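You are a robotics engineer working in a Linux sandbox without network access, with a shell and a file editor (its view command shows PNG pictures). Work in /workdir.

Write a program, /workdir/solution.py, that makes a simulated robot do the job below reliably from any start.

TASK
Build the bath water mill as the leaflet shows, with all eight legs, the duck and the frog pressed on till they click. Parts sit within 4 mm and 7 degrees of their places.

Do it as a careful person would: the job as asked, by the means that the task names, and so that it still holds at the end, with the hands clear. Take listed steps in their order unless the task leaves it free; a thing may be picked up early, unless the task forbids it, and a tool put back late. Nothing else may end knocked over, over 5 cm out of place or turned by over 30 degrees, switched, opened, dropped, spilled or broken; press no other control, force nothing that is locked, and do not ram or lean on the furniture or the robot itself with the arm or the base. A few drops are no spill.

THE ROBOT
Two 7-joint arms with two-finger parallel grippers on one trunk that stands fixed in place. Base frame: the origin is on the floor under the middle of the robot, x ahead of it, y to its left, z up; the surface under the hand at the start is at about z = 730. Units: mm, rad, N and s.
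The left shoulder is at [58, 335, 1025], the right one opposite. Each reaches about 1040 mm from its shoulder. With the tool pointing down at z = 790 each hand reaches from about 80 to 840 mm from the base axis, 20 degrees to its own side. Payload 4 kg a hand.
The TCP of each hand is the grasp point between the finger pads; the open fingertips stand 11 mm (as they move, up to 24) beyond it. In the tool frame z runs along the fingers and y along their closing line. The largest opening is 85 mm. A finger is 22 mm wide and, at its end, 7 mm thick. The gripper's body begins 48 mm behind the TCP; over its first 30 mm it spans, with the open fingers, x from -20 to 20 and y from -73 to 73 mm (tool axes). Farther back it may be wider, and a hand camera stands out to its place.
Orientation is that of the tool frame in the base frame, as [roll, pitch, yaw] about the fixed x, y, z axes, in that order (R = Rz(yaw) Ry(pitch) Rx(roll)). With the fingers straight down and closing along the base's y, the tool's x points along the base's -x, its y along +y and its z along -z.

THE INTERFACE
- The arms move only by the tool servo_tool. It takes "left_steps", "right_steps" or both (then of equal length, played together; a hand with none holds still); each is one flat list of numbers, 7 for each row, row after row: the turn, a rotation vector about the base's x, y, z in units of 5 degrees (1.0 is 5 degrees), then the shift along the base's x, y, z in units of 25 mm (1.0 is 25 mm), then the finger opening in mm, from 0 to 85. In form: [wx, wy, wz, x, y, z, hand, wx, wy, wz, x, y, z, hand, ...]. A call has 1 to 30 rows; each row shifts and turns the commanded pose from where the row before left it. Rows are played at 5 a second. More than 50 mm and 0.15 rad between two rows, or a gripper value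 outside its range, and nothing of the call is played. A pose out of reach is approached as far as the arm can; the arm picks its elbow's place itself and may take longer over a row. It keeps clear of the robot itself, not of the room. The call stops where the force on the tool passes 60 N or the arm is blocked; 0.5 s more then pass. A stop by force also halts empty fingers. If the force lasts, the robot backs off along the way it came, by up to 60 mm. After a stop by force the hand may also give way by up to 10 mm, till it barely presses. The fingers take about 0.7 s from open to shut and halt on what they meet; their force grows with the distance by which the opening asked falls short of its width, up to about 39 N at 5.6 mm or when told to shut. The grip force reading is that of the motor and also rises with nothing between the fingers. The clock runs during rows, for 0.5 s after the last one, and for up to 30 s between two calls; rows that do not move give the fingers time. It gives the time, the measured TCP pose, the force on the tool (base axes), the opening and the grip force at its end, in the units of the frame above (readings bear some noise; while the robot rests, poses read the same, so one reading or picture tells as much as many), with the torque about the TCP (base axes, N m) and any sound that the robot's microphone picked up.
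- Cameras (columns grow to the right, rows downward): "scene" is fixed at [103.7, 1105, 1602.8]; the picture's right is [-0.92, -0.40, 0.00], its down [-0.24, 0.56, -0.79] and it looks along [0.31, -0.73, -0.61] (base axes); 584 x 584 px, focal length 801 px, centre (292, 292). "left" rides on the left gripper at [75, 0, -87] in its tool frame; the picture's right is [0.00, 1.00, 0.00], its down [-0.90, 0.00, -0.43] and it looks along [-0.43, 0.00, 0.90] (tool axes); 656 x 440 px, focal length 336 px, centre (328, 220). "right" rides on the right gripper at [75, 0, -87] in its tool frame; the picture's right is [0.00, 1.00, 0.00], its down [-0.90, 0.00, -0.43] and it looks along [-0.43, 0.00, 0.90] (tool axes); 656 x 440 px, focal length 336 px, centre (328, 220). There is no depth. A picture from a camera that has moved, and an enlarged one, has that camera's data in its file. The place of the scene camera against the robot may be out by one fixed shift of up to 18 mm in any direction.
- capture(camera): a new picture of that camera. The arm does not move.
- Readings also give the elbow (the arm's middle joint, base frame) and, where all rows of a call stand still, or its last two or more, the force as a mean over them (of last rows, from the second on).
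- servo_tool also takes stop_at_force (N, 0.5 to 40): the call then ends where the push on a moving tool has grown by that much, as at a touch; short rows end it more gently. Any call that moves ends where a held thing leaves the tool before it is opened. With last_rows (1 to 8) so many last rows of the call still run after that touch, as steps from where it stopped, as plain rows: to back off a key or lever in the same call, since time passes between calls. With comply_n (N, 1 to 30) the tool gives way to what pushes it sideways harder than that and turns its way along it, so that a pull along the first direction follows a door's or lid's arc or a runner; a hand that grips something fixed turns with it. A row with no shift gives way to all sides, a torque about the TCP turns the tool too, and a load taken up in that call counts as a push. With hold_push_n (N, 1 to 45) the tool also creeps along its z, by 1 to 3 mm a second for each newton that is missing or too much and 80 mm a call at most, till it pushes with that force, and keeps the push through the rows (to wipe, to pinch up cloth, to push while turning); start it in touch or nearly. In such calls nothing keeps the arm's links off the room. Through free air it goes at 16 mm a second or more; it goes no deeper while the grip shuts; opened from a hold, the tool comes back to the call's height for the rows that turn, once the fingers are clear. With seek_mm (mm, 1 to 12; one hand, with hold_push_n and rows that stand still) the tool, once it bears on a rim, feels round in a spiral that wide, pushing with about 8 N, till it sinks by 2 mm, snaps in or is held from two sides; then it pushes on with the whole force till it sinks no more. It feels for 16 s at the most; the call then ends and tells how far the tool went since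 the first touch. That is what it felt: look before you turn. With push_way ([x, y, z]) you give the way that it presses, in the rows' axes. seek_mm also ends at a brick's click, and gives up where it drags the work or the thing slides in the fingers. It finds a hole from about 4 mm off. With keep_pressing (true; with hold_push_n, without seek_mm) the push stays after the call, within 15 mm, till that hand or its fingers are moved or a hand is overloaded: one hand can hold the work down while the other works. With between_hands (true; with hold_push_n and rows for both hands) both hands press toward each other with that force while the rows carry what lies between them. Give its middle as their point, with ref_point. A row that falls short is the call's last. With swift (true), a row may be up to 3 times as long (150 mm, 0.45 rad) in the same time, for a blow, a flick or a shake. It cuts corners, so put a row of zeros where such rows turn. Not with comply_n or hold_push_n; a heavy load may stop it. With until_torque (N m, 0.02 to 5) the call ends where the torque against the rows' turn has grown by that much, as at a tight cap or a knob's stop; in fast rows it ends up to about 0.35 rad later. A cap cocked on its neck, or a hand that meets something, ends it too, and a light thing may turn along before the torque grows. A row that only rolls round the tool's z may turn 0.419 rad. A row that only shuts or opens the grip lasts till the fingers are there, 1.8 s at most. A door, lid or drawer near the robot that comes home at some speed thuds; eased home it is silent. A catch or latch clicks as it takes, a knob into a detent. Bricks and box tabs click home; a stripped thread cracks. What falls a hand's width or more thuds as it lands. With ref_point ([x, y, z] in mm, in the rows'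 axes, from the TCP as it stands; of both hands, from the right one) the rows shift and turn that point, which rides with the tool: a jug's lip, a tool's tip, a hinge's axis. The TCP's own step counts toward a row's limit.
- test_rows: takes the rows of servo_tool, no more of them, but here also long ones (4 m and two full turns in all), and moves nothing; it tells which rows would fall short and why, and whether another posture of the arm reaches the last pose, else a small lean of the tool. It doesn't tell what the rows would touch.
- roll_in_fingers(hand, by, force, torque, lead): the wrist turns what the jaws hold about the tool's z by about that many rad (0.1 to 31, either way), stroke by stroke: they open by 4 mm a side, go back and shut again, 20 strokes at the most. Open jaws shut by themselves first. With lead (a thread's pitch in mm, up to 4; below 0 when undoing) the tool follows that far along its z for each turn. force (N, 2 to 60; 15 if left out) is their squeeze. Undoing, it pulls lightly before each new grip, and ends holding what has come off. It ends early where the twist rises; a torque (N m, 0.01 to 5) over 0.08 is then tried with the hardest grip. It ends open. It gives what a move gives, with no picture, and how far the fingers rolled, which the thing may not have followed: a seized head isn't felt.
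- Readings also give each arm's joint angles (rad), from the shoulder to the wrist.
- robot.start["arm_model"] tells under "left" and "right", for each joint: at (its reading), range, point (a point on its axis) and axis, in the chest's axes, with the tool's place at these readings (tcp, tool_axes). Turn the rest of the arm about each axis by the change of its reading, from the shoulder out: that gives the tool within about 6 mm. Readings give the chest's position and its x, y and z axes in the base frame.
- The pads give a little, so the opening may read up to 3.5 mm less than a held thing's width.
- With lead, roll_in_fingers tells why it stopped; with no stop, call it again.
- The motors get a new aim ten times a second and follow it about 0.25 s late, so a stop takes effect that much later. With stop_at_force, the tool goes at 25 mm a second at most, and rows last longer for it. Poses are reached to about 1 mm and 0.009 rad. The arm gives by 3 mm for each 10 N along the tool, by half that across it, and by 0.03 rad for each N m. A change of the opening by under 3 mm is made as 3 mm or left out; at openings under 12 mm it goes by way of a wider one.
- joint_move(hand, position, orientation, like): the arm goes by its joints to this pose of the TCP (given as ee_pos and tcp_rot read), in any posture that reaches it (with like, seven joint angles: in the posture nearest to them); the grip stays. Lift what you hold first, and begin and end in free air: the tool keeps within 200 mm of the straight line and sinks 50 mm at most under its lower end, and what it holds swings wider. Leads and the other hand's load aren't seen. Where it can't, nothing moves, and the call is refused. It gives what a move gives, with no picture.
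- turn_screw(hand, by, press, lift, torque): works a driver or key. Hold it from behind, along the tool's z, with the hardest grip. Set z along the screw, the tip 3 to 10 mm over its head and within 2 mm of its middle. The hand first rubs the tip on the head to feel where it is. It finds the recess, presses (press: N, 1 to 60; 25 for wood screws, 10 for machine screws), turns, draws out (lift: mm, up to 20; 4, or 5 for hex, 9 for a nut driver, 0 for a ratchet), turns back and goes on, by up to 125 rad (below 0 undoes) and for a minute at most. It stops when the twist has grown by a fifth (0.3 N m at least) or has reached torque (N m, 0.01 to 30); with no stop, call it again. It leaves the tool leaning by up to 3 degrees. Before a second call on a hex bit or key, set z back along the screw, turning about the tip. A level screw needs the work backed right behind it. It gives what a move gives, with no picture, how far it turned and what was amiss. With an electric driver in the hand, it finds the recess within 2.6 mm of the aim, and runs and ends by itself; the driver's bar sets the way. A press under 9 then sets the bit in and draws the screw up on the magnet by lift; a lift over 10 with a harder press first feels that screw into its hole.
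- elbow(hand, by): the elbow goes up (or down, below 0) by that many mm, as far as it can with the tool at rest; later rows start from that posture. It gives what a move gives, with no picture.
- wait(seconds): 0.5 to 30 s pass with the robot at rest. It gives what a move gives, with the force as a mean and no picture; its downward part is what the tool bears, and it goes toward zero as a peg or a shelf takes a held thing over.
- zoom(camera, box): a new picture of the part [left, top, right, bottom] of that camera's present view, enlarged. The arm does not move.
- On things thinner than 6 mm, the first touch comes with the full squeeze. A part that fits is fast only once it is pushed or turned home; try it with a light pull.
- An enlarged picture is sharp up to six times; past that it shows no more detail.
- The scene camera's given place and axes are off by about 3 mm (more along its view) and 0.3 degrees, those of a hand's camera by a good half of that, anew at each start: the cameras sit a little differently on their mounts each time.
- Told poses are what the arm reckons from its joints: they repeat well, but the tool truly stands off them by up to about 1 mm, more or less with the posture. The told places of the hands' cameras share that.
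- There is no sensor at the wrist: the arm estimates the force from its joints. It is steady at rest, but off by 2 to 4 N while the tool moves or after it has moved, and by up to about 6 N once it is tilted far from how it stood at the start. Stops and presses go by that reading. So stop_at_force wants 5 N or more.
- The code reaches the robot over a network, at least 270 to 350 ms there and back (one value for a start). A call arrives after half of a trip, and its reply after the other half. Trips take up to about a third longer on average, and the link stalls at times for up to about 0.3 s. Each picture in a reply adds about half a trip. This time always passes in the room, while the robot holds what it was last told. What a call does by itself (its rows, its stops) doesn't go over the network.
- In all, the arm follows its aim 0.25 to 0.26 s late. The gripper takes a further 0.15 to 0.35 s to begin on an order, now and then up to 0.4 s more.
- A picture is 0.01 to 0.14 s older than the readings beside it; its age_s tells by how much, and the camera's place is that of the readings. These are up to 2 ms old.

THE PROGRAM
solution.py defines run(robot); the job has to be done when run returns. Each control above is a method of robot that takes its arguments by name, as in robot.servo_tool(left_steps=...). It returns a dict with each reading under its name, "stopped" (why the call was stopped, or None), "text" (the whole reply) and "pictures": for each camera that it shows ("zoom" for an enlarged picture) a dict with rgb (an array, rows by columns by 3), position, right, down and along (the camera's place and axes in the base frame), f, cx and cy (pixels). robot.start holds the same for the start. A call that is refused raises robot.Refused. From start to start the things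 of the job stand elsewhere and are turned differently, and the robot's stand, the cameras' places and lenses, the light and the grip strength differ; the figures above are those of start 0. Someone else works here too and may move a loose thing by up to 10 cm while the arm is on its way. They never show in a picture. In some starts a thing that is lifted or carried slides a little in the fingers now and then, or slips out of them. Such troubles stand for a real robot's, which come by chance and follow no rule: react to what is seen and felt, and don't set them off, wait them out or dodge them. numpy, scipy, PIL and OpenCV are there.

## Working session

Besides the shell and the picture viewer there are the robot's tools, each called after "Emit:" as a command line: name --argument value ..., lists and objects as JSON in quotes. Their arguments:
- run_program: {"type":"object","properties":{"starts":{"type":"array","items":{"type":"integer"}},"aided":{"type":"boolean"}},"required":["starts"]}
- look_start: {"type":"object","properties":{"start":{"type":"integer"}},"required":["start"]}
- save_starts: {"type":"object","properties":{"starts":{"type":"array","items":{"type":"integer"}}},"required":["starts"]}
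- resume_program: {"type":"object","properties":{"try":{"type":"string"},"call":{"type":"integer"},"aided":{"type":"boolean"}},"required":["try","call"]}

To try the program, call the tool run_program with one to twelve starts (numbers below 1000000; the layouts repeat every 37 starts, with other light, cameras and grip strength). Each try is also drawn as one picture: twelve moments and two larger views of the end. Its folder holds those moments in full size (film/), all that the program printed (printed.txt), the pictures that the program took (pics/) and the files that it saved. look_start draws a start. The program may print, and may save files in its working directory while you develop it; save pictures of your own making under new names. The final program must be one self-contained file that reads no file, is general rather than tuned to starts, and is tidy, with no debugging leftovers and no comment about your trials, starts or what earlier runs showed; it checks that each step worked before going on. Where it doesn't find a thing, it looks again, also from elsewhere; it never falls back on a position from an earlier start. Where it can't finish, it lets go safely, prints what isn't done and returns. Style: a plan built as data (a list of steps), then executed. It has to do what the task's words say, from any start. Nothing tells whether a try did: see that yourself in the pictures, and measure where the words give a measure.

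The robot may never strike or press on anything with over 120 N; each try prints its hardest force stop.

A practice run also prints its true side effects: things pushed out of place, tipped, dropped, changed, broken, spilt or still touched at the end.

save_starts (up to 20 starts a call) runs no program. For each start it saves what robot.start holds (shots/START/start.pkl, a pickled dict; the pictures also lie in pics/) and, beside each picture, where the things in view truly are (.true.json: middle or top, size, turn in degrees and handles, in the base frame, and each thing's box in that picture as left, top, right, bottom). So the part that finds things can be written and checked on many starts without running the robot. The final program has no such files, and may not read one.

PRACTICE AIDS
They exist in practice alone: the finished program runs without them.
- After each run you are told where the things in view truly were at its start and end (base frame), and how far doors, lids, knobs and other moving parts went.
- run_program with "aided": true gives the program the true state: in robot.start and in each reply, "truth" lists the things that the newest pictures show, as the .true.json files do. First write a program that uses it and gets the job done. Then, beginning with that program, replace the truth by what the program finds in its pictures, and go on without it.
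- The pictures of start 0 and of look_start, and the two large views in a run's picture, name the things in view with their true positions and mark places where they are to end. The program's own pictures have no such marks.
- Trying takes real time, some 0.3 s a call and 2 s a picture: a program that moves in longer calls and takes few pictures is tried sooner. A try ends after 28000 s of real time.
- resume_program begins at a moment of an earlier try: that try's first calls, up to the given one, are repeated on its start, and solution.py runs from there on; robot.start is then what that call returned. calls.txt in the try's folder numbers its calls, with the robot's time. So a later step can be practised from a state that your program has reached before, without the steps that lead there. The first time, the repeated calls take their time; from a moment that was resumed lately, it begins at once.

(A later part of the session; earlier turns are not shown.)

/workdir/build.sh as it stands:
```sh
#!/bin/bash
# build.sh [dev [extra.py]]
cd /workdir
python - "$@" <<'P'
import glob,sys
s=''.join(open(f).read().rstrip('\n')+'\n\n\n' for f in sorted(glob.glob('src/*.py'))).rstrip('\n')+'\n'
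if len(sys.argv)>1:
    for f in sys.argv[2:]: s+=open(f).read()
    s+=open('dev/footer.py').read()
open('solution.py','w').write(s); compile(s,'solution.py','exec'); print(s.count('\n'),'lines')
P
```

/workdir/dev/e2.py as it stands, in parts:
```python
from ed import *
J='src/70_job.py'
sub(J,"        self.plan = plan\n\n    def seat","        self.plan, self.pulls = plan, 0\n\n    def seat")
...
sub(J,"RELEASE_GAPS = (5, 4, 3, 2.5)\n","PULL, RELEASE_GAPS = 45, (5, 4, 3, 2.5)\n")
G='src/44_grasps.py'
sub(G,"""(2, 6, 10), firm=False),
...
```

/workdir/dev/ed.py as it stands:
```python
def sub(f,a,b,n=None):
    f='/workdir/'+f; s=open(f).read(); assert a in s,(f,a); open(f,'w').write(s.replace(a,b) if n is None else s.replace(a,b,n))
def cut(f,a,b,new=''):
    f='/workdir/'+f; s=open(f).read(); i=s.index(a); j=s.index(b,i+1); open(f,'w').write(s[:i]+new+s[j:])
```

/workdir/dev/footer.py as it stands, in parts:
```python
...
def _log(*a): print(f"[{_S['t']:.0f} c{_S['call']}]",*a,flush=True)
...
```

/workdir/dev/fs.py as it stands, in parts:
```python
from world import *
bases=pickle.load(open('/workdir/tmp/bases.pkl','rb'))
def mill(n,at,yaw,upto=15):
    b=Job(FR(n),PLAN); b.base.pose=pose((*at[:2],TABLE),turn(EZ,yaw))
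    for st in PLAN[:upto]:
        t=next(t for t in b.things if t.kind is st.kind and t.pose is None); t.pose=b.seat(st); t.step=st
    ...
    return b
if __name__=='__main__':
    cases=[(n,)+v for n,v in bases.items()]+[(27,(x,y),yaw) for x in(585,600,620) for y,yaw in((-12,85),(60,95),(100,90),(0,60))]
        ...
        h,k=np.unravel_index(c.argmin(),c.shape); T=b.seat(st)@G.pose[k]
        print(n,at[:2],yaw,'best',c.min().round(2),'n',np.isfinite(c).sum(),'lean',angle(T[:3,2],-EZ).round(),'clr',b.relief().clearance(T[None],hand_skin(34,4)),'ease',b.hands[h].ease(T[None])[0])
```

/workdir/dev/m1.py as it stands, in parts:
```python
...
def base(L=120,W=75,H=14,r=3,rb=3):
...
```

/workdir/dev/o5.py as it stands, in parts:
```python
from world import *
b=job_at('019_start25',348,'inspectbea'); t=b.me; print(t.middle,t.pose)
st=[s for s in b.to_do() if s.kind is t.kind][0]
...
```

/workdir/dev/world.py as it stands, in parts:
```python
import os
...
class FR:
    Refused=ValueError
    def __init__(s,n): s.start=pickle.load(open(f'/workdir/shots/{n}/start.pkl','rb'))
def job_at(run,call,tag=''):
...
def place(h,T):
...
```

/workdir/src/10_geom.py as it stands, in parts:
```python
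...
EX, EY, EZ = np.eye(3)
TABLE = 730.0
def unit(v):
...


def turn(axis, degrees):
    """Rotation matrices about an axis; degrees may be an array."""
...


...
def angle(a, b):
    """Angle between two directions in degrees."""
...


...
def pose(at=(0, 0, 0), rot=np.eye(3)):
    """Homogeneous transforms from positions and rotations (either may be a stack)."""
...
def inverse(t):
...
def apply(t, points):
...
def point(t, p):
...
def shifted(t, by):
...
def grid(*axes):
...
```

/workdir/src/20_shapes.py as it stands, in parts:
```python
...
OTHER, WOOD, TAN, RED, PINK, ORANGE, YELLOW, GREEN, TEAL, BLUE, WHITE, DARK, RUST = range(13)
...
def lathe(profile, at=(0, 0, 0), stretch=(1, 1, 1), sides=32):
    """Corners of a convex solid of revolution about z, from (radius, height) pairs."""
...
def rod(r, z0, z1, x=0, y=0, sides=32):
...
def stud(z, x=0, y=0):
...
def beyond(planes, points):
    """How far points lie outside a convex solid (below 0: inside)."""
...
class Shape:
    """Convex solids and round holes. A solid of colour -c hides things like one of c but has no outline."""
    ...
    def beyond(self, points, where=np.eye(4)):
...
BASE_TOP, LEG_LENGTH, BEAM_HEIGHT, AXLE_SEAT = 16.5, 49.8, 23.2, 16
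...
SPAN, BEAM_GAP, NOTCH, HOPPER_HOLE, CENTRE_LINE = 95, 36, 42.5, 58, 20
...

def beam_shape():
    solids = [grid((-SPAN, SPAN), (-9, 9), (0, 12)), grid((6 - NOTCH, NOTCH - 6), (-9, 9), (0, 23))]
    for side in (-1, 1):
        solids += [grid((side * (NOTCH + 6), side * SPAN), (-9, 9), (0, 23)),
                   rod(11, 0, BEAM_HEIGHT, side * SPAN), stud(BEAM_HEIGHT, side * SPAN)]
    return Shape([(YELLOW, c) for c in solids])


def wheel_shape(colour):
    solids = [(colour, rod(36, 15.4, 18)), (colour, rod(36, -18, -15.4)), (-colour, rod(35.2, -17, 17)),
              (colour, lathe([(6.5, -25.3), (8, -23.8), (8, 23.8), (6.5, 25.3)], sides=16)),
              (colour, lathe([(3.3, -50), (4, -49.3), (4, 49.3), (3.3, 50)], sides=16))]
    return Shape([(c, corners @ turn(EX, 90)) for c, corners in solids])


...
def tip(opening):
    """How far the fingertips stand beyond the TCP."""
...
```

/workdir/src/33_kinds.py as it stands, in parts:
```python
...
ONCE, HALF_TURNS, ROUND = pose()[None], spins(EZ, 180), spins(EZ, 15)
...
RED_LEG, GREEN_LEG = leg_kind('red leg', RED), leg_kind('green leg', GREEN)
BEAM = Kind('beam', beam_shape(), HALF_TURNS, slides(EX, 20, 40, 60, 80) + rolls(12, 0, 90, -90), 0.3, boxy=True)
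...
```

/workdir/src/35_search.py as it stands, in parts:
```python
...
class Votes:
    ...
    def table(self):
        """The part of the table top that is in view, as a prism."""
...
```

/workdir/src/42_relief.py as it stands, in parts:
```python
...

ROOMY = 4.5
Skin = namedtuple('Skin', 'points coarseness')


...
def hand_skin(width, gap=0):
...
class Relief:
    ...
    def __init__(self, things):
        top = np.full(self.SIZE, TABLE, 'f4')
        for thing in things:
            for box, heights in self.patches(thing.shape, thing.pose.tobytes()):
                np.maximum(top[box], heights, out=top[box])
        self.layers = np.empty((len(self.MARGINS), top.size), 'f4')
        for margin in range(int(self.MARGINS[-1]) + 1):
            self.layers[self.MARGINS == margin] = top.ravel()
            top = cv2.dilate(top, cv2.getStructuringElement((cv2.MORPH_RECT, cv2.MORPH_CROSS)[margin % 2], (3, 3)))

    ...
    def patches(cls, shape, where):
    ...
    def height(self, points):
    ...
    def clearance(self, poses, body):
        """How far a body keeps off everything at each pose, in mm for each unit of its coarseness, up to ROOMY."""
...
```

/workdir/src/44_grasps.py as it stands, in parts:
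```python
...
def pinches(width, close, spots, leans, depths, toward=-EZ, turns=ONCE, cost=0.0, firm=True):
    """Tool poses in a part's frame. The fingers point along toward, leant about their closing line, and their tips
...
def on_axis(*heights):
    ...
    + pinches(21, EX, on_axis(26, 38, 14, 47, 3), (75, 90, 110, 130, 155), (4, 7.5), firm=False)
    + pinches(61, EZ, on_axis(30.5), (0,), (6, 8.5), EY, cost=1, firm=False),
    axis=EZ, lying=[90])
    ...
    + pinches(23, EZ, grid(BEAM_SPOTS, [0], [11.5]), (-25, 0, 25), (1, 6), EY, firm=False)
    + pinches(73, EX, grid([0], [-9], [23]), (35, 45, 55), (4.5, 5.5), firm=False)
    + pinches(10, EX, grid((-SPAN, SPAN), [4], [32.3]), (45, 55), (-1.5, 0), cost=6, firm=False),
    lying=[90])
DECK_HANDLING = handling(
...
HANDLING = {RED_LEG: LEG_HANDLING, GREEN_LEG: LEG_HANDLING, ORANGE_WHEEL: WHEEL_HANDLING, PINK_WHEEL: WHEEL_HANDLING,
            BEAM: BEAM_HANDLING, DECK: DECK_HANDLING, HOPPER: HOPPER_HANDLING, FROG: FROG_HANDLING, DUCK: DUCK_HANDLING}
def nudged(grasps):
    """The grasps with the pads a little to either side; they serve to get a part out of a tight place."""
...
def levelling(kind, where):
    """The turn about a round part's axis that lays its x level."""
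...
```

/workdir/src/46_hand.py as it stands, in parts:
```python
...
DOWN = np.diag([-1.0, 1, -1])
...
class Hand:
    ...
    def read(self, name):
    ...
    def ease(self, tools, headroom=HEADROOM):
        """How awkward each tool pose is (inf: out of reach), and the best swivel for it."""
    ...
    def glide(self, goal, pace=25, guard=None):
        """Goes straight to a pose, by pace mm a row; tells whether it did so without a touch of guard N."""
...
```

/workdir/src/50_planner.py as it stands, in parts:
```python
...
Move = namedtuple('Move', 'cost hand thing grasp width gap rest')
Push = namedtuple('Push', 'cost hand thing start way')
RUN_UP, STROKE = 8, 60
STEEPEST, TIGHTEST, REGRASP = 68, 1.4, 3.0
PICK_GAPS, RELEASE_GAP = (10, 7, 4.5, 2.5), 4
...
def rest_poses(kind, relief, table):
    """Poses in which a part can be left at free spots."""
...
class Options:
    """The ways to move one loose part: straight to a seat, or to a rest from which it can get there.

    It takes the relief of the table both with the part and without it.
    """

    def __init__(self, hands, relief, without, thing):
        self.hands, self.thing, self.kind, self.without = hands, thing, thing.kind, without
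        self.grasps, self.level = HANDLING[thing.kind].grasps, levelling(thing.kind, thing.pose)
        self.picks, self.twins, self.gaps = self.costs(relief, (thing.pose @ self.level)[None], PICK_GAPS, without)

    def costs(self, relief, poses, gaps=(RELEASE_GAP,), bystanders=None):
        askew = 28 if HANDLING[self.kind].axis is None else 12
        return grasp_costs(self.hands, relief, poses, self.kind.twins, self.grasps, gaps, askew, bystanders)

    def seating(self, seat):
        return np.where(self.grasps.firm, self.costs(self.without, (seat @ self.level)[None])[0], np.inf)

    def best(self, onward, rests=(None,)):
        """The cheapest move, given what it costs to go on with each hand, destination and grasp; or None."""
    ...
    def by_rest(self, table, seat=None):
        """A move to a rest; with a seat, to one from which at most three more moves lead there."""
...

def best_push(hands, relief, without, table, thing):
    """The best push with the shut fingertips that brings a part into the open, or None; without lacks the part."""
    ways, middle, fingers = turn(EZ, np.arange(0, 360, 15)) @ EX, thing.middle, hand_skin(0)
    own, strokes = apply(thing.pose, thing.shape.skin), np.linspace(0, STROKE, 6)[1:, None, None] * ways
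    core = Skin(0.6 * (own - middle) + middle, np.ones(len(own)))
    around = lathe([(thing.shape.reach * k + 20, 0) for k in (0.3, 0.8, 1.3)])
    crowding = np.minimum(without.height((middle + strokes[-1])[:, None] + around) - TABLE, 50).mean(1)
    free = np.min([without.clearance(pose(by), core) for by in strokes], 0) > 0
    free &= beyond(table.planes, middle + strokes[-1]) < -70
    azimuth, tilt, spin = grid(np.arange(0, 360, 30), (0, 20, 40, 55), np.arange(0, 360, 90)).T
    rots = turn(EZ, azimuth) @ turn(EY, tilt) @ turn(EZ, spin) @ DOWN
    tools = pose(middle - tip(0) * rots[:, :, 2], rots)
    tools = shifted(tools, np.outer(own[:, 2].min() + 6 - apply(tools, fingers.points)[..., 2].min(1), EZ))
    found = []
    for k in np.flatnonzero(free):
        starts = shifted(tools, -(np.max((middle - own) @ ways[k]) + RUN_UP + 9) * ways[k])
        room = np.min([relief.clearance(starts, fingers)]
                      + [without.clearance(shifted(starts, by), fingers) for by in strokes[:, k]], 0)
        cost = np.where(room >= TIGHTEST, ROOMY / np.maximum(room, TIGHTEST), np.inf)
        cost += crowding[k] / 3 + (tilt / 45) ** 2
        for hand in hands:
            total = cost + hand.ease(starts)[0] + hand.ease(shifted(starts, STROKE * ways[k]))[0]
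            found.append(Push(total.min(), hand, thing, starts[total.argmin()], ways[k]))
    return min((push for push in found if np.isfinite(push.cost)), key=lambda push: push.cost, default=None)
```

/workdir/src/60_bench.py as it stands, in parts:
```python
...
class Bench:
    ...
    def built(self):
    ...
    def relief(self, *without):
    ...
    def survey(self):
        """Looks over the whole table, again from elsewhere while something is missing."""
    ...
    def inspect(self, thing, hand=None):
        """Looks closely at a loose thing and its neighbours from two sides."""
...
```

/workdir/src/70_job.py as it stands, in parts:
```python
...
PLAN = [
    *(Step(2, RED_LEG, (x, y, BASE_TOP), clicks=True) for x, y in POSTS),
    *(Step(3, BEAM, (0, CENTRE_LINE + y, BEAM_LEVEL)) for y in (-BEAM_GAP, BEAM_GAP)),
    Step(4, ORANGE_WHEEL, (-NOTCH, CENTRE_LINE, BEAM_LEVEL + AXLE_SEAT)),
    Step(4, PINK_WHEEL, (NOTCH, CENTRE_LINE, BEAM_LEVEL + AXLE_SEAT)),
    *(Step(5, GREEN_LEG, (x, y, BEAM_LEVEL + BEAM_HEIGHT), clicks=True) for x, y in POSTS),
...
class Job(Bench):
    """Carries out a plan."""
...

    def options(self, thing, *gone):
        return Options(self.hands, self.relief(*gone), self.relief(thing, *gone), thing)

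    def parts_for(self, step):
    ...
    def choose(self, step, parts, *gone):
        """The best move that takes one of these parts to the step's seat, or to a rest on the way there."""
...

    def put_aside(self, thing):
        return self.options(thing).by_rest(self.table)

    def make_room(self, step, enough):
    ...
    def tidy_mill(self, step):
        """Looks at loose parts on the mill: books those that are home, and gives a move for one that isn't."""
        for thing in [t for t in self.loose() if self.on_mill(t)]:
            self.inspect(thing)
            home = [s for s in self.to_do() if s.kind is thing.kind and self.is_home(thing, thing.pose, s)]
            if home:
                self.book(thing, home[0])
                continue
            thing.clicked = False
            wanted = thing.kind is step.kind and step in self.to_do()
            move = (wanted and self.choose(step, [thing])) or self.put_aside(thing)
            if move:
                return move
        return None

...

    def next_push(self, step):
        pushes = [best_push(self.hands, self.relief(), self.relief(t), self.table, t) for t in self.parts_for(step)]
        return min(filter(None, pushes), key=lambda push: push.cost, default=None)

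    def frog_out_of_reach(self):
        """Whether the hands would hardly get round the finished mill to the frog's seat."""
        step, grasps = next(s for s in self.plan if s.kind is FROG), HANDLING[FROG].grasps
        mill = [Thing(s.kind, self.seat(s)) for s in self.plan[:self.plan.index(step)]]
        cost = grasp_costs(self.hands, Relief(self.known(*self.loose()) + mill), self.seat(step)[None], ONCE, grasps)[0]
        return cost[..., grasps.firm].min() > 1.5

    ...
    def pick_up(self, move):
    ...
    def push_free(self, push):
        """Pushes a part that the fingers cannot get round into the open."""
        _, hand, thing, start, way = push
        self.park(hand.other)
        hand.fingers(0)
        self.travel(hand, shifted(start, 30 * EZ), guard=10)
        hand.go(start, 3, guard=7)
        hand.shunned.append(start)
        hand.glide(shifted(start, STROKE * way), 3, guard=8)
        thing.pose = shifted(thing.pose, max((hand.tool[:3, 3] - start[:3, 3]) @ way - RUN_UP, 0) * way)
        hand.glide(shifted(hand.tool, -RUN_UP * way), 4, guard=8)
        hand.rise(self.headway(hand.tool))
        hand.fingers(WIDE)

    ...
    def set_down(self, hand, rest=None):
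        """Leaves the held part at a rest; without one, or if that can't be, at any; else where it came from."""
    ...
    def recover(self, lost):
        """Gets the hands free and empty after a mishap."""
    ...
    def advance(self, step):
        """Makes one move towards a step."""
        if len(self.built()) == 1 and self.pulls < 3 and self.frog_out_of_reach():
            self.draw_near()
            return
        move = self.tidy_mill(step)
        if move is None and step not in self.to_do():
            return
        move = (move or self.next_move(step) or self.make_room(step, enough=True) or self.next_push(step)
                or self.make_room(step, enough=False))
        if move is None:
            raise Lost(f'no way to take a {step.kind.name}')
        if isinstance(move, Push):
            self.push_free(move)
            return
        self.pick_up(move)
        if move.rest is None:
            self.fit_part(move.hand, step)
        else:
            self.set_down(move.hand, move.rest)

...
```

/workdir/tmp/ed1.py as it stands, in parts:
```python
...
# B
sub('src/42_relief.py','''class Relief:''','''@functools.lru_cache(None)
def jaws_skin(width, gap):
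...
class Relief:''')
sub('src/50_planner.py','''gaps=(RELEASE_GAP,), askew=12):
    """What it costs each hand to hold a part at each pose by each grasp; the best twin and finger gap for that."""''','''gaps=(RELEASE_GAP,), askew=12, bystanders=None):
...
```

```bash
cd /workdir/dev; python - <<'E'
from ed import *
f='src/50_planner.py'
sub(f,"""Push = namedtuple('Push', 'cost hand thing start way')
RUN_UP, STROKE = 8, 60
""","""Push = namedtuple('Push', 'cost hand thing start stroke')
RUN_UP, STROKES = 8, (36, 60, 96, 132)
""")
sub(f,'''    """The ways to move one loose part: straight to a seat, or to a rest from which it can get there.

    It takes the relief of the table both with the part and without it.
    """

    def __init__(self, hands, relief, without, thing):
        self.hands, self.thing, self.kind, self.without = hands, thing, thing.kind, without
        self.grasps, self.level = HANDLING[thing.kind].grasps, levelling(thing.kind, thing.pose)
''','''    """The ways to move one loose part: straight to a seat, to a rest from which it can get there, or by a push.

    It takes the relief of the table both with the part and without it.
    """

    def __init__(self, hands, relief, without, thing, grasps):
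        self.hands, self.thing, self.kind, self.relief, self.without = hands, thing, thing.kind, relief, without
        self.grasps, self.level = grasps, levelling(thing.kind, thing.pose)
''')
s=open('/workdir/'+f).read(); i=s.index('\n\ndef best_push')
open('/workdir/'+f,'w').write(s[:i]+'''
    def plight(self, by):
        """How hemmed in and how hard to take the part would be if it were shifted so."""
        around = lathe([(self.thing.shape.reach * k + 20, 0) for k in (0.3, 0.8, 1.3)], self.thing.middle + by)
        picks = self.costs(self.without, shifted(self.thing.pose @ self.level, by)[None], PICK_GAPS[1:2])[0]
        return np.minimum(self.without.height(around) - TABLE, 50).mean() / 3 + min(picks.min(), 10)

    def pushes(self, table, axes):
        """Pushes with the shut fingertips that bring the part into the open; some run along the given axes."""
        own, middle, fingers = apply(self.thing.pose, self.thing.shape.skin), self.thing.middle, hand_skin(0)
        core = Skin(0.6 * (own - middle) + middle, np.ones(len(own)))
        azimuth, tilt, spin = grid(np.arange(0, 360, 30), (0, 20, 40, 55), np.arange(0, 360, 90)).T
        rots = axes @ turn(EZ, azimuth) @ turn(EY, tilt) @ turn(EZ, spin) @ DOWN
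        tools = pose(middle - tip(0) * rots[:, :, 2], rots)
        tools = shifted(tools, np.outer(own[:, 2].min() + 6 - apply(tools, fingers.points)[..., 2].min(1), EZ))
        for way in axes[:, 0] @ turn(EZ, np.arange(0, 360, 15)):
            starts = shifted(tools, -(np.max((middle - own) @ way) + RUN_UP + 9) * way)
            room = self.relief.clearance(starts, fingers)
            for mm in range(12, STROKES[-1] + 1, 12):
                room = np.minimum(room, self.without.clearance(shifted(starts, mm * way), fingers))
                free = self.without.clearance(pose([mm * way]), core)[0] > 0 and room.max() >= TIGHTEST
                if not free or beyond(table.planes, middle + mm * way) > -70:
                    break
                if mm in STROKES:
                    cost = np.where(room >= TIGHTEST, ROOMY / np.maximum(room, TIGHTEST), np.inf)
                    cost += self.plight((mm - RUN_UP) * way) + (tilt / 45) ** 2 + mm / 100
                    for hand in self.hands:
                        total = cost + hand.ease(starts)[0] + hand.ease(shifted(starts, mm * way))[0]
                        yield Push(total.min(), hand, self.thing, starts[total.argmin()], mm * way)
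''')
f='src/70_job.py'
sub(f,'''    def options(self, thing, *gone):
        return Options(self.hands, self.relief(*gone), self.relief(thing, *gone), thing)
''','''    def options(self, thing, *gone, grasps=None):
        grasps = grasps or HANDLING[thing.kind].grasps
        return Options(self.hands, self.relief(*gone), self.relief(thing, *gone), thing, grasps)
''')
sub(f,'''    def put_aside(self, thing):
        return self.options(thing).by_rest(self.table)
''','''    def put_aside(self, thing, *gone):
        """A move that takes a part to a free spot, by a nudged grasp if no other will do."""
        grasps = HANDLING[thing.kind].grasps
        moves = (self.options(thing, *gone, grasps=each).by_rest(self.table) for each in (grasps, nudged(grasps)))
        return next(filter(None, moves), None)

    def uncover(self, thing):
        """A move that takes a laid part off the mill again, if that helps to get at a loose one."""
        pinned = BEAM if any(t.kind is GREEN_LEG for t in self.built()) else None
        laid = [t for t in self.built()[1:] if not t.step.clicks and t.kind is not pinned]
        laid.sort(key=lambda t: (-t.step.number, np.linalg.norm(t.middle - thing.middle)))
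        move = laid and self.put_aside(thing, *laid) and self.put_aside(laid[0])
        if not move:
            return None
        move.thing.step = None
        return move
''')
sub(f,"""            move = (wanted and self.choose(step, [thing])) or self.put_aside(thing)
""","""            move = (wanted and self.choose(step, [thing])) or self.put_aside(thing) or self.uncover(thing)
""")
cut(f,"    def next_push(self, step):","    def frog_out_of_reach",'''    def get_out(self, step):
        """A move or else a push that brings one of the step's parts out of a tight place."""
        options = [self.options(t) for t in self.parts_for(step)]
        moves = [self.put_aside(o.thing) for o in options if not np.isfinite(o.picks).any()]
        if not any(moves):
            moves = [push for o in options for push in o.pushes(self.table, self.base.pose[:3, :3])]
        return min((m for m in moves if m and np.isfinite(m.cost)), key=lambda m: m.cost, default=None)

''')
sub(f,"self.next_push(step)","self.get_out(step)")
sub(f,"""        _, hand, thing, start, way = push
""","""        hand, thing, start, way = push.hand, push.thing, push.start, unit(push.stroke)
""")
sub(f,"hand.glide(shifted(start, STROKE * way), 3, guard=8)","hand.glide(shifted(start, push.stroke), 3, guard=8)")
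E
cat > cs.py <<'E'
from world import *
import time,sys
CASES={'27':('033_start27',1766,'inspectgre'),'69':('033_start69',1536,'inspectbea'),'70':('033_start70',1574,'inspectbea'),'73':('033_start73',2380,'inspectduc'),'73a':('033_start73',1491,'inspectduc')}
def case(k):
    b=job_at(*CASES[k])
    for t in b.built()[1:]: t.clicked=t.step.clicks
    return b
def say(m): return m and (f'PUSH {m.cost:.1f} {m.hand.side} {m.stroke} tilt {angle(m.start[:3,2],-EZ):.0f}' if isinstance(m,Push) else f'{m.thing.kind.name} {m.cost:.1f} {m.hand.side} w{m.width} gap {m.gap} tilt {angle((m.thing.pose@m.grasp)[:3,2],-EZ):.0f}')
if __name__=='__main__':
  for k in sys.argv[1:]:
    b=case(k); t=b.me; t0=time.time(); print(k,t.kind.name,t.middle,point(inverse(b.base.pose),t.middle),'base',b.base.middle,len(b.built()))
    print('  aside',say(b.put_aside(t)),round(time.time()-t0,1))
    o=b.options(t); P=sorted(o.pushes(b.table,b.base.pose[:3,:3]),key=lambda p:p.cost); print('  push',[(say(p),round(o.plight(p.stroke),1)) for p in P[:2]],round(time.time()-t0,1))
    print('  uncover',say(b.uncover(t)),round(time.time()-t0,1))
E
python cs.py 27 69 70 73 73a
```

```text
27 green leg [567.6  116.7  739.78] [130.54  -8.06   9.49] base [530.91  -8.82 745.67] 12
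  aside None 0.6
  push [('PUSH 17.0 left [-35.11   7.96  -0.09] tilt 40', np.float32(14.6)), ('PUSH inf right [-35.11   7.96  -0.09] tilt 0', np.float32(14.6))] 2.1
  uncover None 2.7
69 beam [559.26 164.36 756.98] [13.32 19.78 25.79] base [575.21 182.08 746.2 ] 6
  aside None 0.3
  push [('PUSH 6.0 left [-130.73   18.3    -0.14] tilt 0', np.float64(2.2)), ('PUSH 6.2 left [-95.07  13.31  -0.1 ] tilt 0', np.float64(2.8))] 2.1
  uncover beam 3.0 left w18 gap 10.0 tilt 0 4.3
70 beam [570.55 105.77 756.81] [16.83 26.95 27.81] base [551.03  80.66 744.1 ] 6
  aside None 0.3
  push [('PUSH inf left [-35.82   3.64  -0.14] tilt 0', np.float32(13.1)), ('PUSH inf right [-35.82   3.64  -0.14] tilt 0', np.float32(13.1))] 1.6
  uncover beam 3.0 left w18 gap 10.0 tilt 0 4.8
73 duck [757.98  50.28 754.92] [-188.89   32.7    25.35] base [566.33  54.47 744.57] 17
  aside None 0.6
  push [('PUSH 17.1 left [  5.37 -35.6   -0.02] tilt 20', np.float32(13.9)), ('PUSH 17.3 left [  8.95 -59.33  -0.04] tilt 20', np.float64(5.3))] 2.8
  uncover None 3.3
73a duck [752.92  51.12 754.69] [-184.16   31.03   24.6 ] base [566.2  54.3 744.9] 17
  aside None 0.4
  push [('PUSH 16.2 left [ -4.02 -35.78  -0.04] tilt 20', np.float32(12.2)), ('PUSH 16.3 left [  8.96 -59.33  -0.07] tilt 20', np.float32(12.8))] 3.2
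  uncover hopper 3.1 left w54 gap 10.0 tilt 0 5.8
```

```bash
cd /workdir/dev; python - <<'E'
from ed import *
f='src/50_planner.py'
sub(f,"RUN_UP, STROKES = 8, (36, 60, 96, 132)","RUN_UP, SHORTEST_PUSH, LONGEST_PUSH = 8, 36, 132")
sub(f,"range(12, STROKES[-1] + 1, 12)","range(12, LONGEST_PUSH + 1, 12)")
sub(f,"if mm in STROKES:","if mm >= SHORTEST_PUSH:")
sub(f,"PICK_GAPS[1:2])[0]",")[0]"); sub(f,"[None], )[0]","[None])[0]")
sub('src/44_grasps.py',"pinches(61, EZ, on_axis(30.5), (0,), (6, 8.5), EY","pinches(61, EZ, on_axis(30.5), (0,), (2, 6, 8.5), EY")
E
python cs.py 27 73 73a
cat > bm.py <<'E'
from fs import *
from cs import say
b=mill(0,(560,150),80,4)
for yaw in range(0,180,30):
  for xy in ((450,-250),(650,-200)):
    t=next(t for t in b.things if t.kind is BEAM); t.pose=pose((*xy,TABLE+11),turn(EZ,yaw)@turn(EX,90))
    o=b.options(t); m=b.choose(PLAN[4],[t]); G=o.grasps
    print(yaw,xy,say(m),'rest up',m and m.rest[2,2].round(1),'notch picks',np.isfinite(o.picks[:,0,G.width==73]).sum(),o.picks[:,0,G.width==73].min().round(1),'stud',o.picks[:,0,G.width==10].min().round(1))
E
python bm.py
```

```text
27 green leg [567.6  116.7  739.78] [130.54  -8.06   9.49] base [530.91  -8.82 745.67] 12
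  aside green leg 8.6 left w61 gap 10.0 tilt 45 4.9
  push [('PUSH 16.8 left [-46.81  10.61  -0.12] tilt 40', np.float32(14.3)), ('PUSH 17.0 left [-35.11   7.96  -0.09] tilt 40', np.float32(14.6))] 6.4
  uncover pink wheel 3.0 left w36 gap 10.0 tilt 0 11.3
73 duck [757.98  50.28 754.92] [-188.89   32.7    25.35] base [566.33  54.47 744.57] 17
  aside None 0.5
  push [('PUSH 9.1 left [ 10.74 -71.19  -0.05] tilt 20', np.float64(3.5)), ('PUSH 17.1 left [  5.37 -35.6   -0.02] tilt 20', np.float32(13.9))] 3.0
  uncover None 3.4
73a duck [752.92  51.12 754.69] [-184.16   31.03   24.6 ] base [566.2  54.3 744.9] 17
  aside None 0.4
  push [('PUSH 7.2 left [ 12.55 -83.06  -0.1 ] tilt 20', np.float64(3.0)), ('PUSH 9.9 left [ 10.76 -71.19  -0.09] tilt 20', np.float64(3.7))] 3.4
  uncover hopper 3.1 left w54 gap 10.0 tilt 0 5.9
0 (450, -250) beam 10.5 right w23 gap 10.0 tilt 0 rest up 0.0 notch picks 0 inf stud 4.0
0 (650, -200) beam 10.4 right w23 gap 10.0 tilt 0 rest up 0.0 notch picks 0 inf stud 4.1
30 (450, -250) beam 10.4 right w23 gap 10.0 tilt 0 rest up 0.0 notch picks 0 inf stud 4.6
30 (650, -200) beam 10.4 right w23 gap 10.0 tilt 0 rest up 0.0 notch picks 0 inf stud 4.7
60 (450, -250) beam 10.4 right w23 gap 10.0 tilt 0 rest up 0.0 notch picks 0 inf stud 4.7
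60 (650, -200) beam 10.4 right w23 gap 10.0 tilt 0 rest up 0.0 notch picks 0 inf stud inf
90 (450, -250) beam 10.4 right w23 gap 10.0 tilt 0 rest up 0.0 notch picks 0 inf stud 4.7
90 (650, -200) beam 10.4 right w23 gap 10.0 tilt 0 rest up 0.0 notch picks 0 inf stud inf
120 (450, -250) beam 10.4 right w23 gap 10.0 tilt 0 rest up 0.0 notch picks 0 inf stud 4.6
120 (650, -200) beam 10.4 right w23 gap 10.0 tilt 0 rest up 0.0 notch picks 0 inf stud inf
150 (450, -250) beam 10.4 right w23 gap 10.0 tilt 0 rest up 0.0 notch picks 0 inf stud 4.6
150 (650, -200) beam 10.4 right w23 gap 10.0 tilt 0 rest up 0.0 notch picks 0 inf stud 4.6
```

```bash
cd /workdir/dev; cat > bm2.py <<'E'
from fs import *
b=mill(0,(560,150),80,4)
t=next(t for t in b.things if t.kind is BEAM)
for yaw in (0,17,45):
    t.pose=pose((450.3,-250,TABLE+11),turn(EZ,yaw)@turn(EX,90)); R=b.relief()
    for spot in ((0,-9,23),(0,-7,23)):
      for lean in (35,45,55):
        out=[]
        for d in (2,3,4,5):
            T=t.pose@HALF_TURNS@pinches(73,EX,[np.array(spot,float)],(lean,),(d,))[0][0]; T=T[T[:,2,2].argmin()]
            out.append([float(R.clearance(T[None],hand_skin(73,g))[0].round(1)) for g in (2,2.5,3)])
        print(yaw,spot,lean,out)
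E
python bm2.py
```

```text
0 (0, -9, 23) 35 [[0.2, 0.2, 0.2], [-0.1, -0.1, -0.1], [-0.5, -0.5, -0.5], [-0.9, -0.9, -0.9]]
0 (0, -9, 23) 45 [[1.0, 1.0, 1.0], [1.0, 1.0, 1.0], [1.0, 1.0, 1.0], [1.0, 1.0, 1.0]]
0 (0, -9, 23) 55 [[1.0, 1.0, 1.0], [1.0, 1.0, 1.0], [1.0, 1.0, 1.0], [1.0, 1.0, 1.0]]
0 (0, -7, 23) 35 [[-1.1, -1.1, -1.1], [-1.5, -1.5, -1.5], [-1.9, -1.9, -1.9], [-2.2, -2.2, -2.2]]
0 (0, -7, 23) 45 [[1.0, 1.0, 1.0], [1.0, 1.0, 1.0], [1.0, 1.0, 1.0], [0.0, 0.0, 0.0]]
0 (0, -7, 23) 55 [[1.0, 1.0, 1.0], [1.0, 1.0, 1.0], [0.1, 0.1, 0.1], [0.0, 0.0, 0.0]]
17 (0, -9, 23) 35 [[0.0, 0.2, 0.0], [-0.1, -0.1, -0.1], [-0.5, -0.5, -0.5], [-0.9, -0.9, -0.9]]
17 (0, -9, 23) 45 [[0.0, 1.0, 1.0], [0.0, 1.0, 0.0], [0.0, 1.0, 0.0], [0.0, 1.0, 0.0]]
17 (0, -9, 23) 55 [[0.0, 1.0, 0.9], [0.0, 1.0, 1.0], [0.0, 1.0, 0.0], [0.5, 1.0, 0.0]]
17 (0, -7, 23) 35 [[-1.1, -1.1, -1.1], [-1.5, -1.5, -1.5], [-1.9, -1.9, -1.9], [-2.2, -2.2, -2.2]]
17 (0, -7, 23) 45 [[0.0, 1.0, 0.0], [0.0, 1.0, 0.0], [0.0, 0.0, 0.0], [0.0, 0.0, 0.0]]
17 (0, -7, 23) 55 [[0.0, 1.0, 0.0], [0.0, 1.0, 0.0], [0.0, 0.1, 0.0], [0.0, -1.5, 0.0]]
45 (0, -9, 23) 35 [[0.0, 0.2, 0.2], [-0.1, -0.1, -0.1], [-0.5, -0.5, -0.5], [-0.9, -0.9, -0.9]]
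45 (0, -9, 23) 45 [[0.0, 1.0, 1.0], [0.0, 1.0, 0.0], [0.0, 1.0, 0.0], [0.0, 1.0, 0.0]]
45 (0, -9, 23) 55 [[0.0, 1.0, 0.9], [0.0, 1.0, 0.0], [0.0, 1.0, 0.0], [0.0, 0.5, 0.0]]
45 (0, -7, 23) 35 [[-1.1, -1.1, -1.1], [-1.5, -1.5, -1.5], [-1.9, -1.9, -1.9], [-2.2, -2.2, -2.2]]
45 (0, -7, 23) 45 [[0.0, 1.0, 1.0], [0.0, 1.0, 0.0], [0.0, 0.0, 0.0], [0.0, 0.0, 0.0]]
45 (0, -7, 23) 55 [[0.0, 1.0, 0.0], [0.0, 1.0, 0.0], [0.0, 0.1, 0.0], [0.0, 0.0, 0.0]]
```

```bash
cd /workdir/dev; python - <<'E'
from ed import *
f='src/20_shapes.py'
cut(f,"def beam_shape():","def wheel_shape",'''def beam_shape(notch=6):
    solids = [grid((-SPAN, SPAN), (-9, 9), (0, 12)), grid((notch - NOTCH, NOTCH - notch), (-9, 9), (0, 23))]
    for side in (-1, 1):
        solids += [grid((side * (NOTCH + notch), side * SPAN), (-9, 9), (0, 23)),
                   rod(11, 0, BEAM_HEIGHT, side * SPAN), stud(BEAM_HEIGHT, side * SPAN)]
    return Shape([(YELLOW, c) for c in solids])


''')
f='src/42_relief.py'
sub(f,"ROOMY = 4.5\n","ROOMY = 4.5\nBULK = {BEAM: beam_shape(notch=8)}  # the cells would narrow the notches, which the fingertips do fit into\n")
sub(f,"self.patches(thing.shape, thing.pose.tobytes())","self.patches(BULK.get(thing.kind, thing.shape), thing.pose.tobytes())")
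E
python bm2.py | grep -v "35 \[" | grep "\-9"; python bm.py
```

```text
0 (0, -9, 23) 45 [[3.0, 3.0, 3.0], [3.0, 3.0, 3.0], [3.0, 3.0, 3.0], [2.1, 2.1, 2.1]]
0 (0, -9, 23) 55 [[3.0, 3.0, 3.0], [3.0, 3.0, 3.0], [2.1, 2.1, 2.1], [1.0, 1.0, 1.0]]
17 (0, -9, 23) 45 [[2.0, 3.0, 2.3], [2.0, 3.0, 2.0], [2.0, 3.0, 2.0], [2.0, 2.0, 2.0]]
17 (0, -9, 23) 55 [[2.0, 2.0, 2.0], [2.0, 3.0, 2.0], [2.0, 2.1, 2.0], [0.5, 1.0, 1.0]]
45 (0, -9, 23) 45 [[2.0, 3.0, 2.0], [2.0, 2.0, 2.0], [2.0, 3.0, 2.0], [2.0, 2.0, 2.0]]
45 (0, -9, 23) 55 [[2.0, 2.9, 2.0], [2.0, 2.0, 2.0], [2.0, 2.0, 2.0], [0.5, 0.5, 0.5]]
0 (450, -250) beam 5.5 right w73 gap 2.5 tilt 45 rest up 1.0 notch picks 7 1.7 stud 4.0
0 (650, -200) beam 5.4 right w73 gap 2.5 tilt 45 rest up 1.0 notch picks 7 1.7 stud 4.1
30 (450, -250) beam 6.4 right w73 gap 2.5 tilt 45 rest up 1.0 notch picks 5 2.7 stud 4.6
30 (650, -200) beam 7.1 right w73 gap 2.5 tilt 45 rest up 1.0 notch picks 4 3.3 stud 4.7
60 (450, -250) beam 6.5 right w73 gap 2.5 tilt 45 rest up 1.0 notch picks 5 2.7 stud 4.7
60 (650, -200) beam 10.4 right w23 gap 10.0 tilt 0 rest up 0.0 notch picks 0 inf stud inf
90 (450, -250) beam 5.8 right w73 gap 2.5 tilt 45 rest up 1.0 notch picks 6 2.0 stud 4.7
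90 (650, -200) beam 10.4 right w23 gap 10.0 tilt 0 rest up 0.0 notch picks 0 inf stud inf
120 (450, -250) beam 6.8 right w73 gap 2.5 tilt 45 rest up 1.0 notch picks 4 3.1 stud 4.6
120 (650, -200) beam 10.4 right w23 gap 10.0 tilt 0 rest up 0.0 notch picks 0 inf stud inf
150 (450, -250) beam 5.4 left w73 gap 2.5 tilt 45 rest up 1.0 notch picks 10 1.7 stud 4.6
150 (650, -200) beam 10.4 right w23 gap 10.0 tilt 0 rest up 0.0 notch picks 0 inf stud 4.6
```

```bash
cd /workdir/dev; python - <<'E'
from ed import *
sub('src/44_grasps.py',"""    + pinches(73, EX, grid([0], [-9], [23]), (35, 45, 55), (4.5, 5.5), firm=False)
    + pinches(10, EX, grid((-SPAN, SPAN), [4], [32.3]), (45, 55), (-1.5, 0), cost=6, firm=False),
""","""    + pinches(73, EX, grid([0], [-9], [23]), (45, 50, 55), (4, 5), firm=False),
""")
E
cat > ../tmp/flip.py <<'E'
def _ex(s):
    s.survey()
    for t in [t for t in s.things if t.kind is BEAM]:
        for k in range(4):
          try:
            if t.pose is None: s.survey()
            s.inspect(t)
            o=s.options(t); rests=rest_poses(BEAM,o.without,s.table); up=t.pose[2,2]>.7
            rests=rests[(rests[:,2,2]>.7)!=up]
            m=o.best(o.costs(o.without,rests)[0],rests) or s.put_aside(t)
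            if m is None: _log('no move'); break
            s.pick_up(m); s.set_down(m.hand,m.rest)
          except Mishap as e: print('Step 0:',e); s.recover(False)
Job.execute=_ex
E
cd ..; ./build.sh dev tmp/flip.py
```

```text
2239 lines
```

Emit:
run_program --starts '[1,2]' --aided true

```text
start 1: the program ran to its end; ended at 538 s after 254 calls; force stops 0; side effects: none; picture: runs/034_start1/film.png
truly, at the start (base frame, mm): water mill base middle [550.0, -61.0, 744.0], turned 172.0 degrees; yellow notched beam middle [603.0, 259.0, 755.0], turned -94.0 degrees; yellow notched beam middle [668.0, 255.0, 755.0], turned -94.0 degrees; orange paddle wheel middle [600.0, -227.0, 774.0], turned -90.0 degrees; pink paddle wheel middle [600.0, -334.0, 774.0], turned -90.0 degrees; white mill deck middle [705.0, -310.0, 764.0], turned -90.0 degrees; blue mill hopper middle [425.0, -255.0, 756.0], turned 14.0 degrees; blue mill hopper middle [507.0, -311.0, 764.0], turned -5.0 degrees; red mill leg middle [457.0, 327.0, 748.0], turned -95.0 degrees; green mill leg middle [573.0, 311.0, 748.0], turned -5.0 degrees; red mill leg middle [515.0, 285.0, 748.0], turned -30.0 degrees; green mill leg middle [431.0, 292.0, 744.0], turned -70.0 degrees; red mill leg middle [492.0, 378.0, 748.0], turned 41.0 degrees; green mill leg middle [565.0, 418.0, 740.0], turned 166.0 degrees; red mill leg middle [457.0, 152.0, 748.0], turned -69.0 degrees; green mill leg middle [628.0, 116.0, 745.0], turned -28.0 degrees
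truly, at the end (base frame, mm): water mill base middle [550.0, -61.0, 744.0], turned 172.0 degrees; yellow notched beam middle [680.0, 195.0, 755.0], turned -83.0 degrees; yellow notched beam middle [775.0, 346.0, 741.0], turned -57.0 degrees; orange paddle wheel middle [600.0, -227.0, 774.0], turned -90.0 degrees; pink paddle wheel middle [600.0, -334.0, 774.0], turned -90.0 degrees; white mill deck middle [705.0, -310.0, 764.0], turned -90.0 degrees; blue mill hopper middle [425.0, -255.0, 756.0], turned 14.0 degrees; blue mill hopper middle [507.0, -311.0, 764.0], turned -5.0 degrees; red mill leg middle [457.0, 327.0, 748.0], turned -98.0 degrees; green mill leg middle [573.0, 311.0, 749.0], turned -5.0 degrees; red mill leg middle [516.0, 285.0, 748.0], turned -29.0 degrees; green mill leg middle [431.0, 291.0, 744.0], turned -69.0 degrees; red mill leg middle [493.0, 378.0, 748.0], turned 41.0 degrees; green mill leg middle [565.0, 418.0, 740.0], turned 166.0 degrees; red mill leg middle [458.0, 152.0, 748.0], turned -69.0 degrees; green mill leg middle [709.0, 58.0, 741.0], turned 148.0 degrees
0 done; Step 0: the fingers missed the beam Step 0: the fingers missed the beam Step 0: the fingers missed the beam Step 0: the fingers missed the beam Step 0: the fingers missed the beam [538 c254] END real 257

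start 2: the program ran to its end; ended at 282 s after 133 calls; force stops 0; side effects: none; picture: runs/034_start2/film.png
truly, at the start (base frame, mm): water mill base middle [595.0, 42.0, 744.0], turned 7.0 degrees; yellow notched beam middle [627.0, 340.0, 755.0], turned -83.0 degrees; yellow notched beam middle [681.0, 343.0, 755.0], turned 92.0 degrees; orange paddle wheel middle [611.0, -184.0, 774.0], turned -100.0 degrees; pink paddle wheel middle [593.0, -290.0, 774.0], turned -100.0 degrees; white mill deck middle [701.0, -283.0, 764.0], turned -100.0 degrees; blue mill hopper middle [442.0, -122.0, 756.0], turned 77.0 degrees; blue mill hopper middle [442.0, -222.0, 764.0], turned 1.0 degrees; red mill leg middle [479.0, 314.0, 748.0], turned -32.0 degrees; green mill leg middle [545.0, 449.0, 748.0], turned 22.0 degrees; red mill leg middle [534.0, 409.0, 748.0], turned 25.0 degrees; green mill leg middle [534.0, 332.0, 749.0], turned 58.0 degrees; red mill leg middle [501.0, 466.0, 746.0], turned 45.0 degrees; green mill leg middle [465.0, 404.0, 748.0], turned -19.0 degrees; red mill leg middle [520.0, 260.0, 749.0], turned 60.0 degrees; green mill leg middle [548.0, 219.0, 749.0], turned -83.0 degrees
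truly, at the end (base frame, mm): water mill base middle [595.0, 42.0, 744.0], turned 7.0 degrees; yellow notched beam middle [691.0, 381.0, 755.0], turned -91.0 degrees; yellow notched beam middle [710.0, 343.0, 756.0], turned 89.0 degrees; orange paddle wheel middle [611.0, -184.0, 774.0], turned -100.0 degrees; pink paddle wheel middle [593.0, -290.0, 774.0], turned -100.0 degrees; white mill deck middle [701.0, -283.0, 764.0], turned -100.0 degrees; blue mill hopper middle [442.0, -122.0, 756.0], turned 77.0 degrees; blue mill hopper middle [442.0, -222.0, 764.0], turned 1.0 degrees; red mill leg middle [479.0, 314.0, 748.0], turned -35.0 degrees; green mill leg middle [545.0, 449.0, 748.0], turned 25.0 degrees; red mill leg middle [534.0, 409.0, 749.0], turned 25.0 degrees; green mill leg middle [534.0, 332.0, 749.0], turned 58.0 degrees; red mill leg middle [501.0, 466.0, 746.0], turned 45.0 degrees; green mill leg middle [465.0, 404.0, 748.0], turned -22.0 degrees; red mill leg middle [520.0, 260.0, 749.0], turned 60.0 degrees; green mill leg middle [548.0, 219.0, 749.0], turned -83.0 degrees
0 done; Step 0: the fingers missed the beam Step 0: the fingers missed the beam Step 0: the fingers missed the beam Step 0: the fingers missed the beam [282 c133] END real 149
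```

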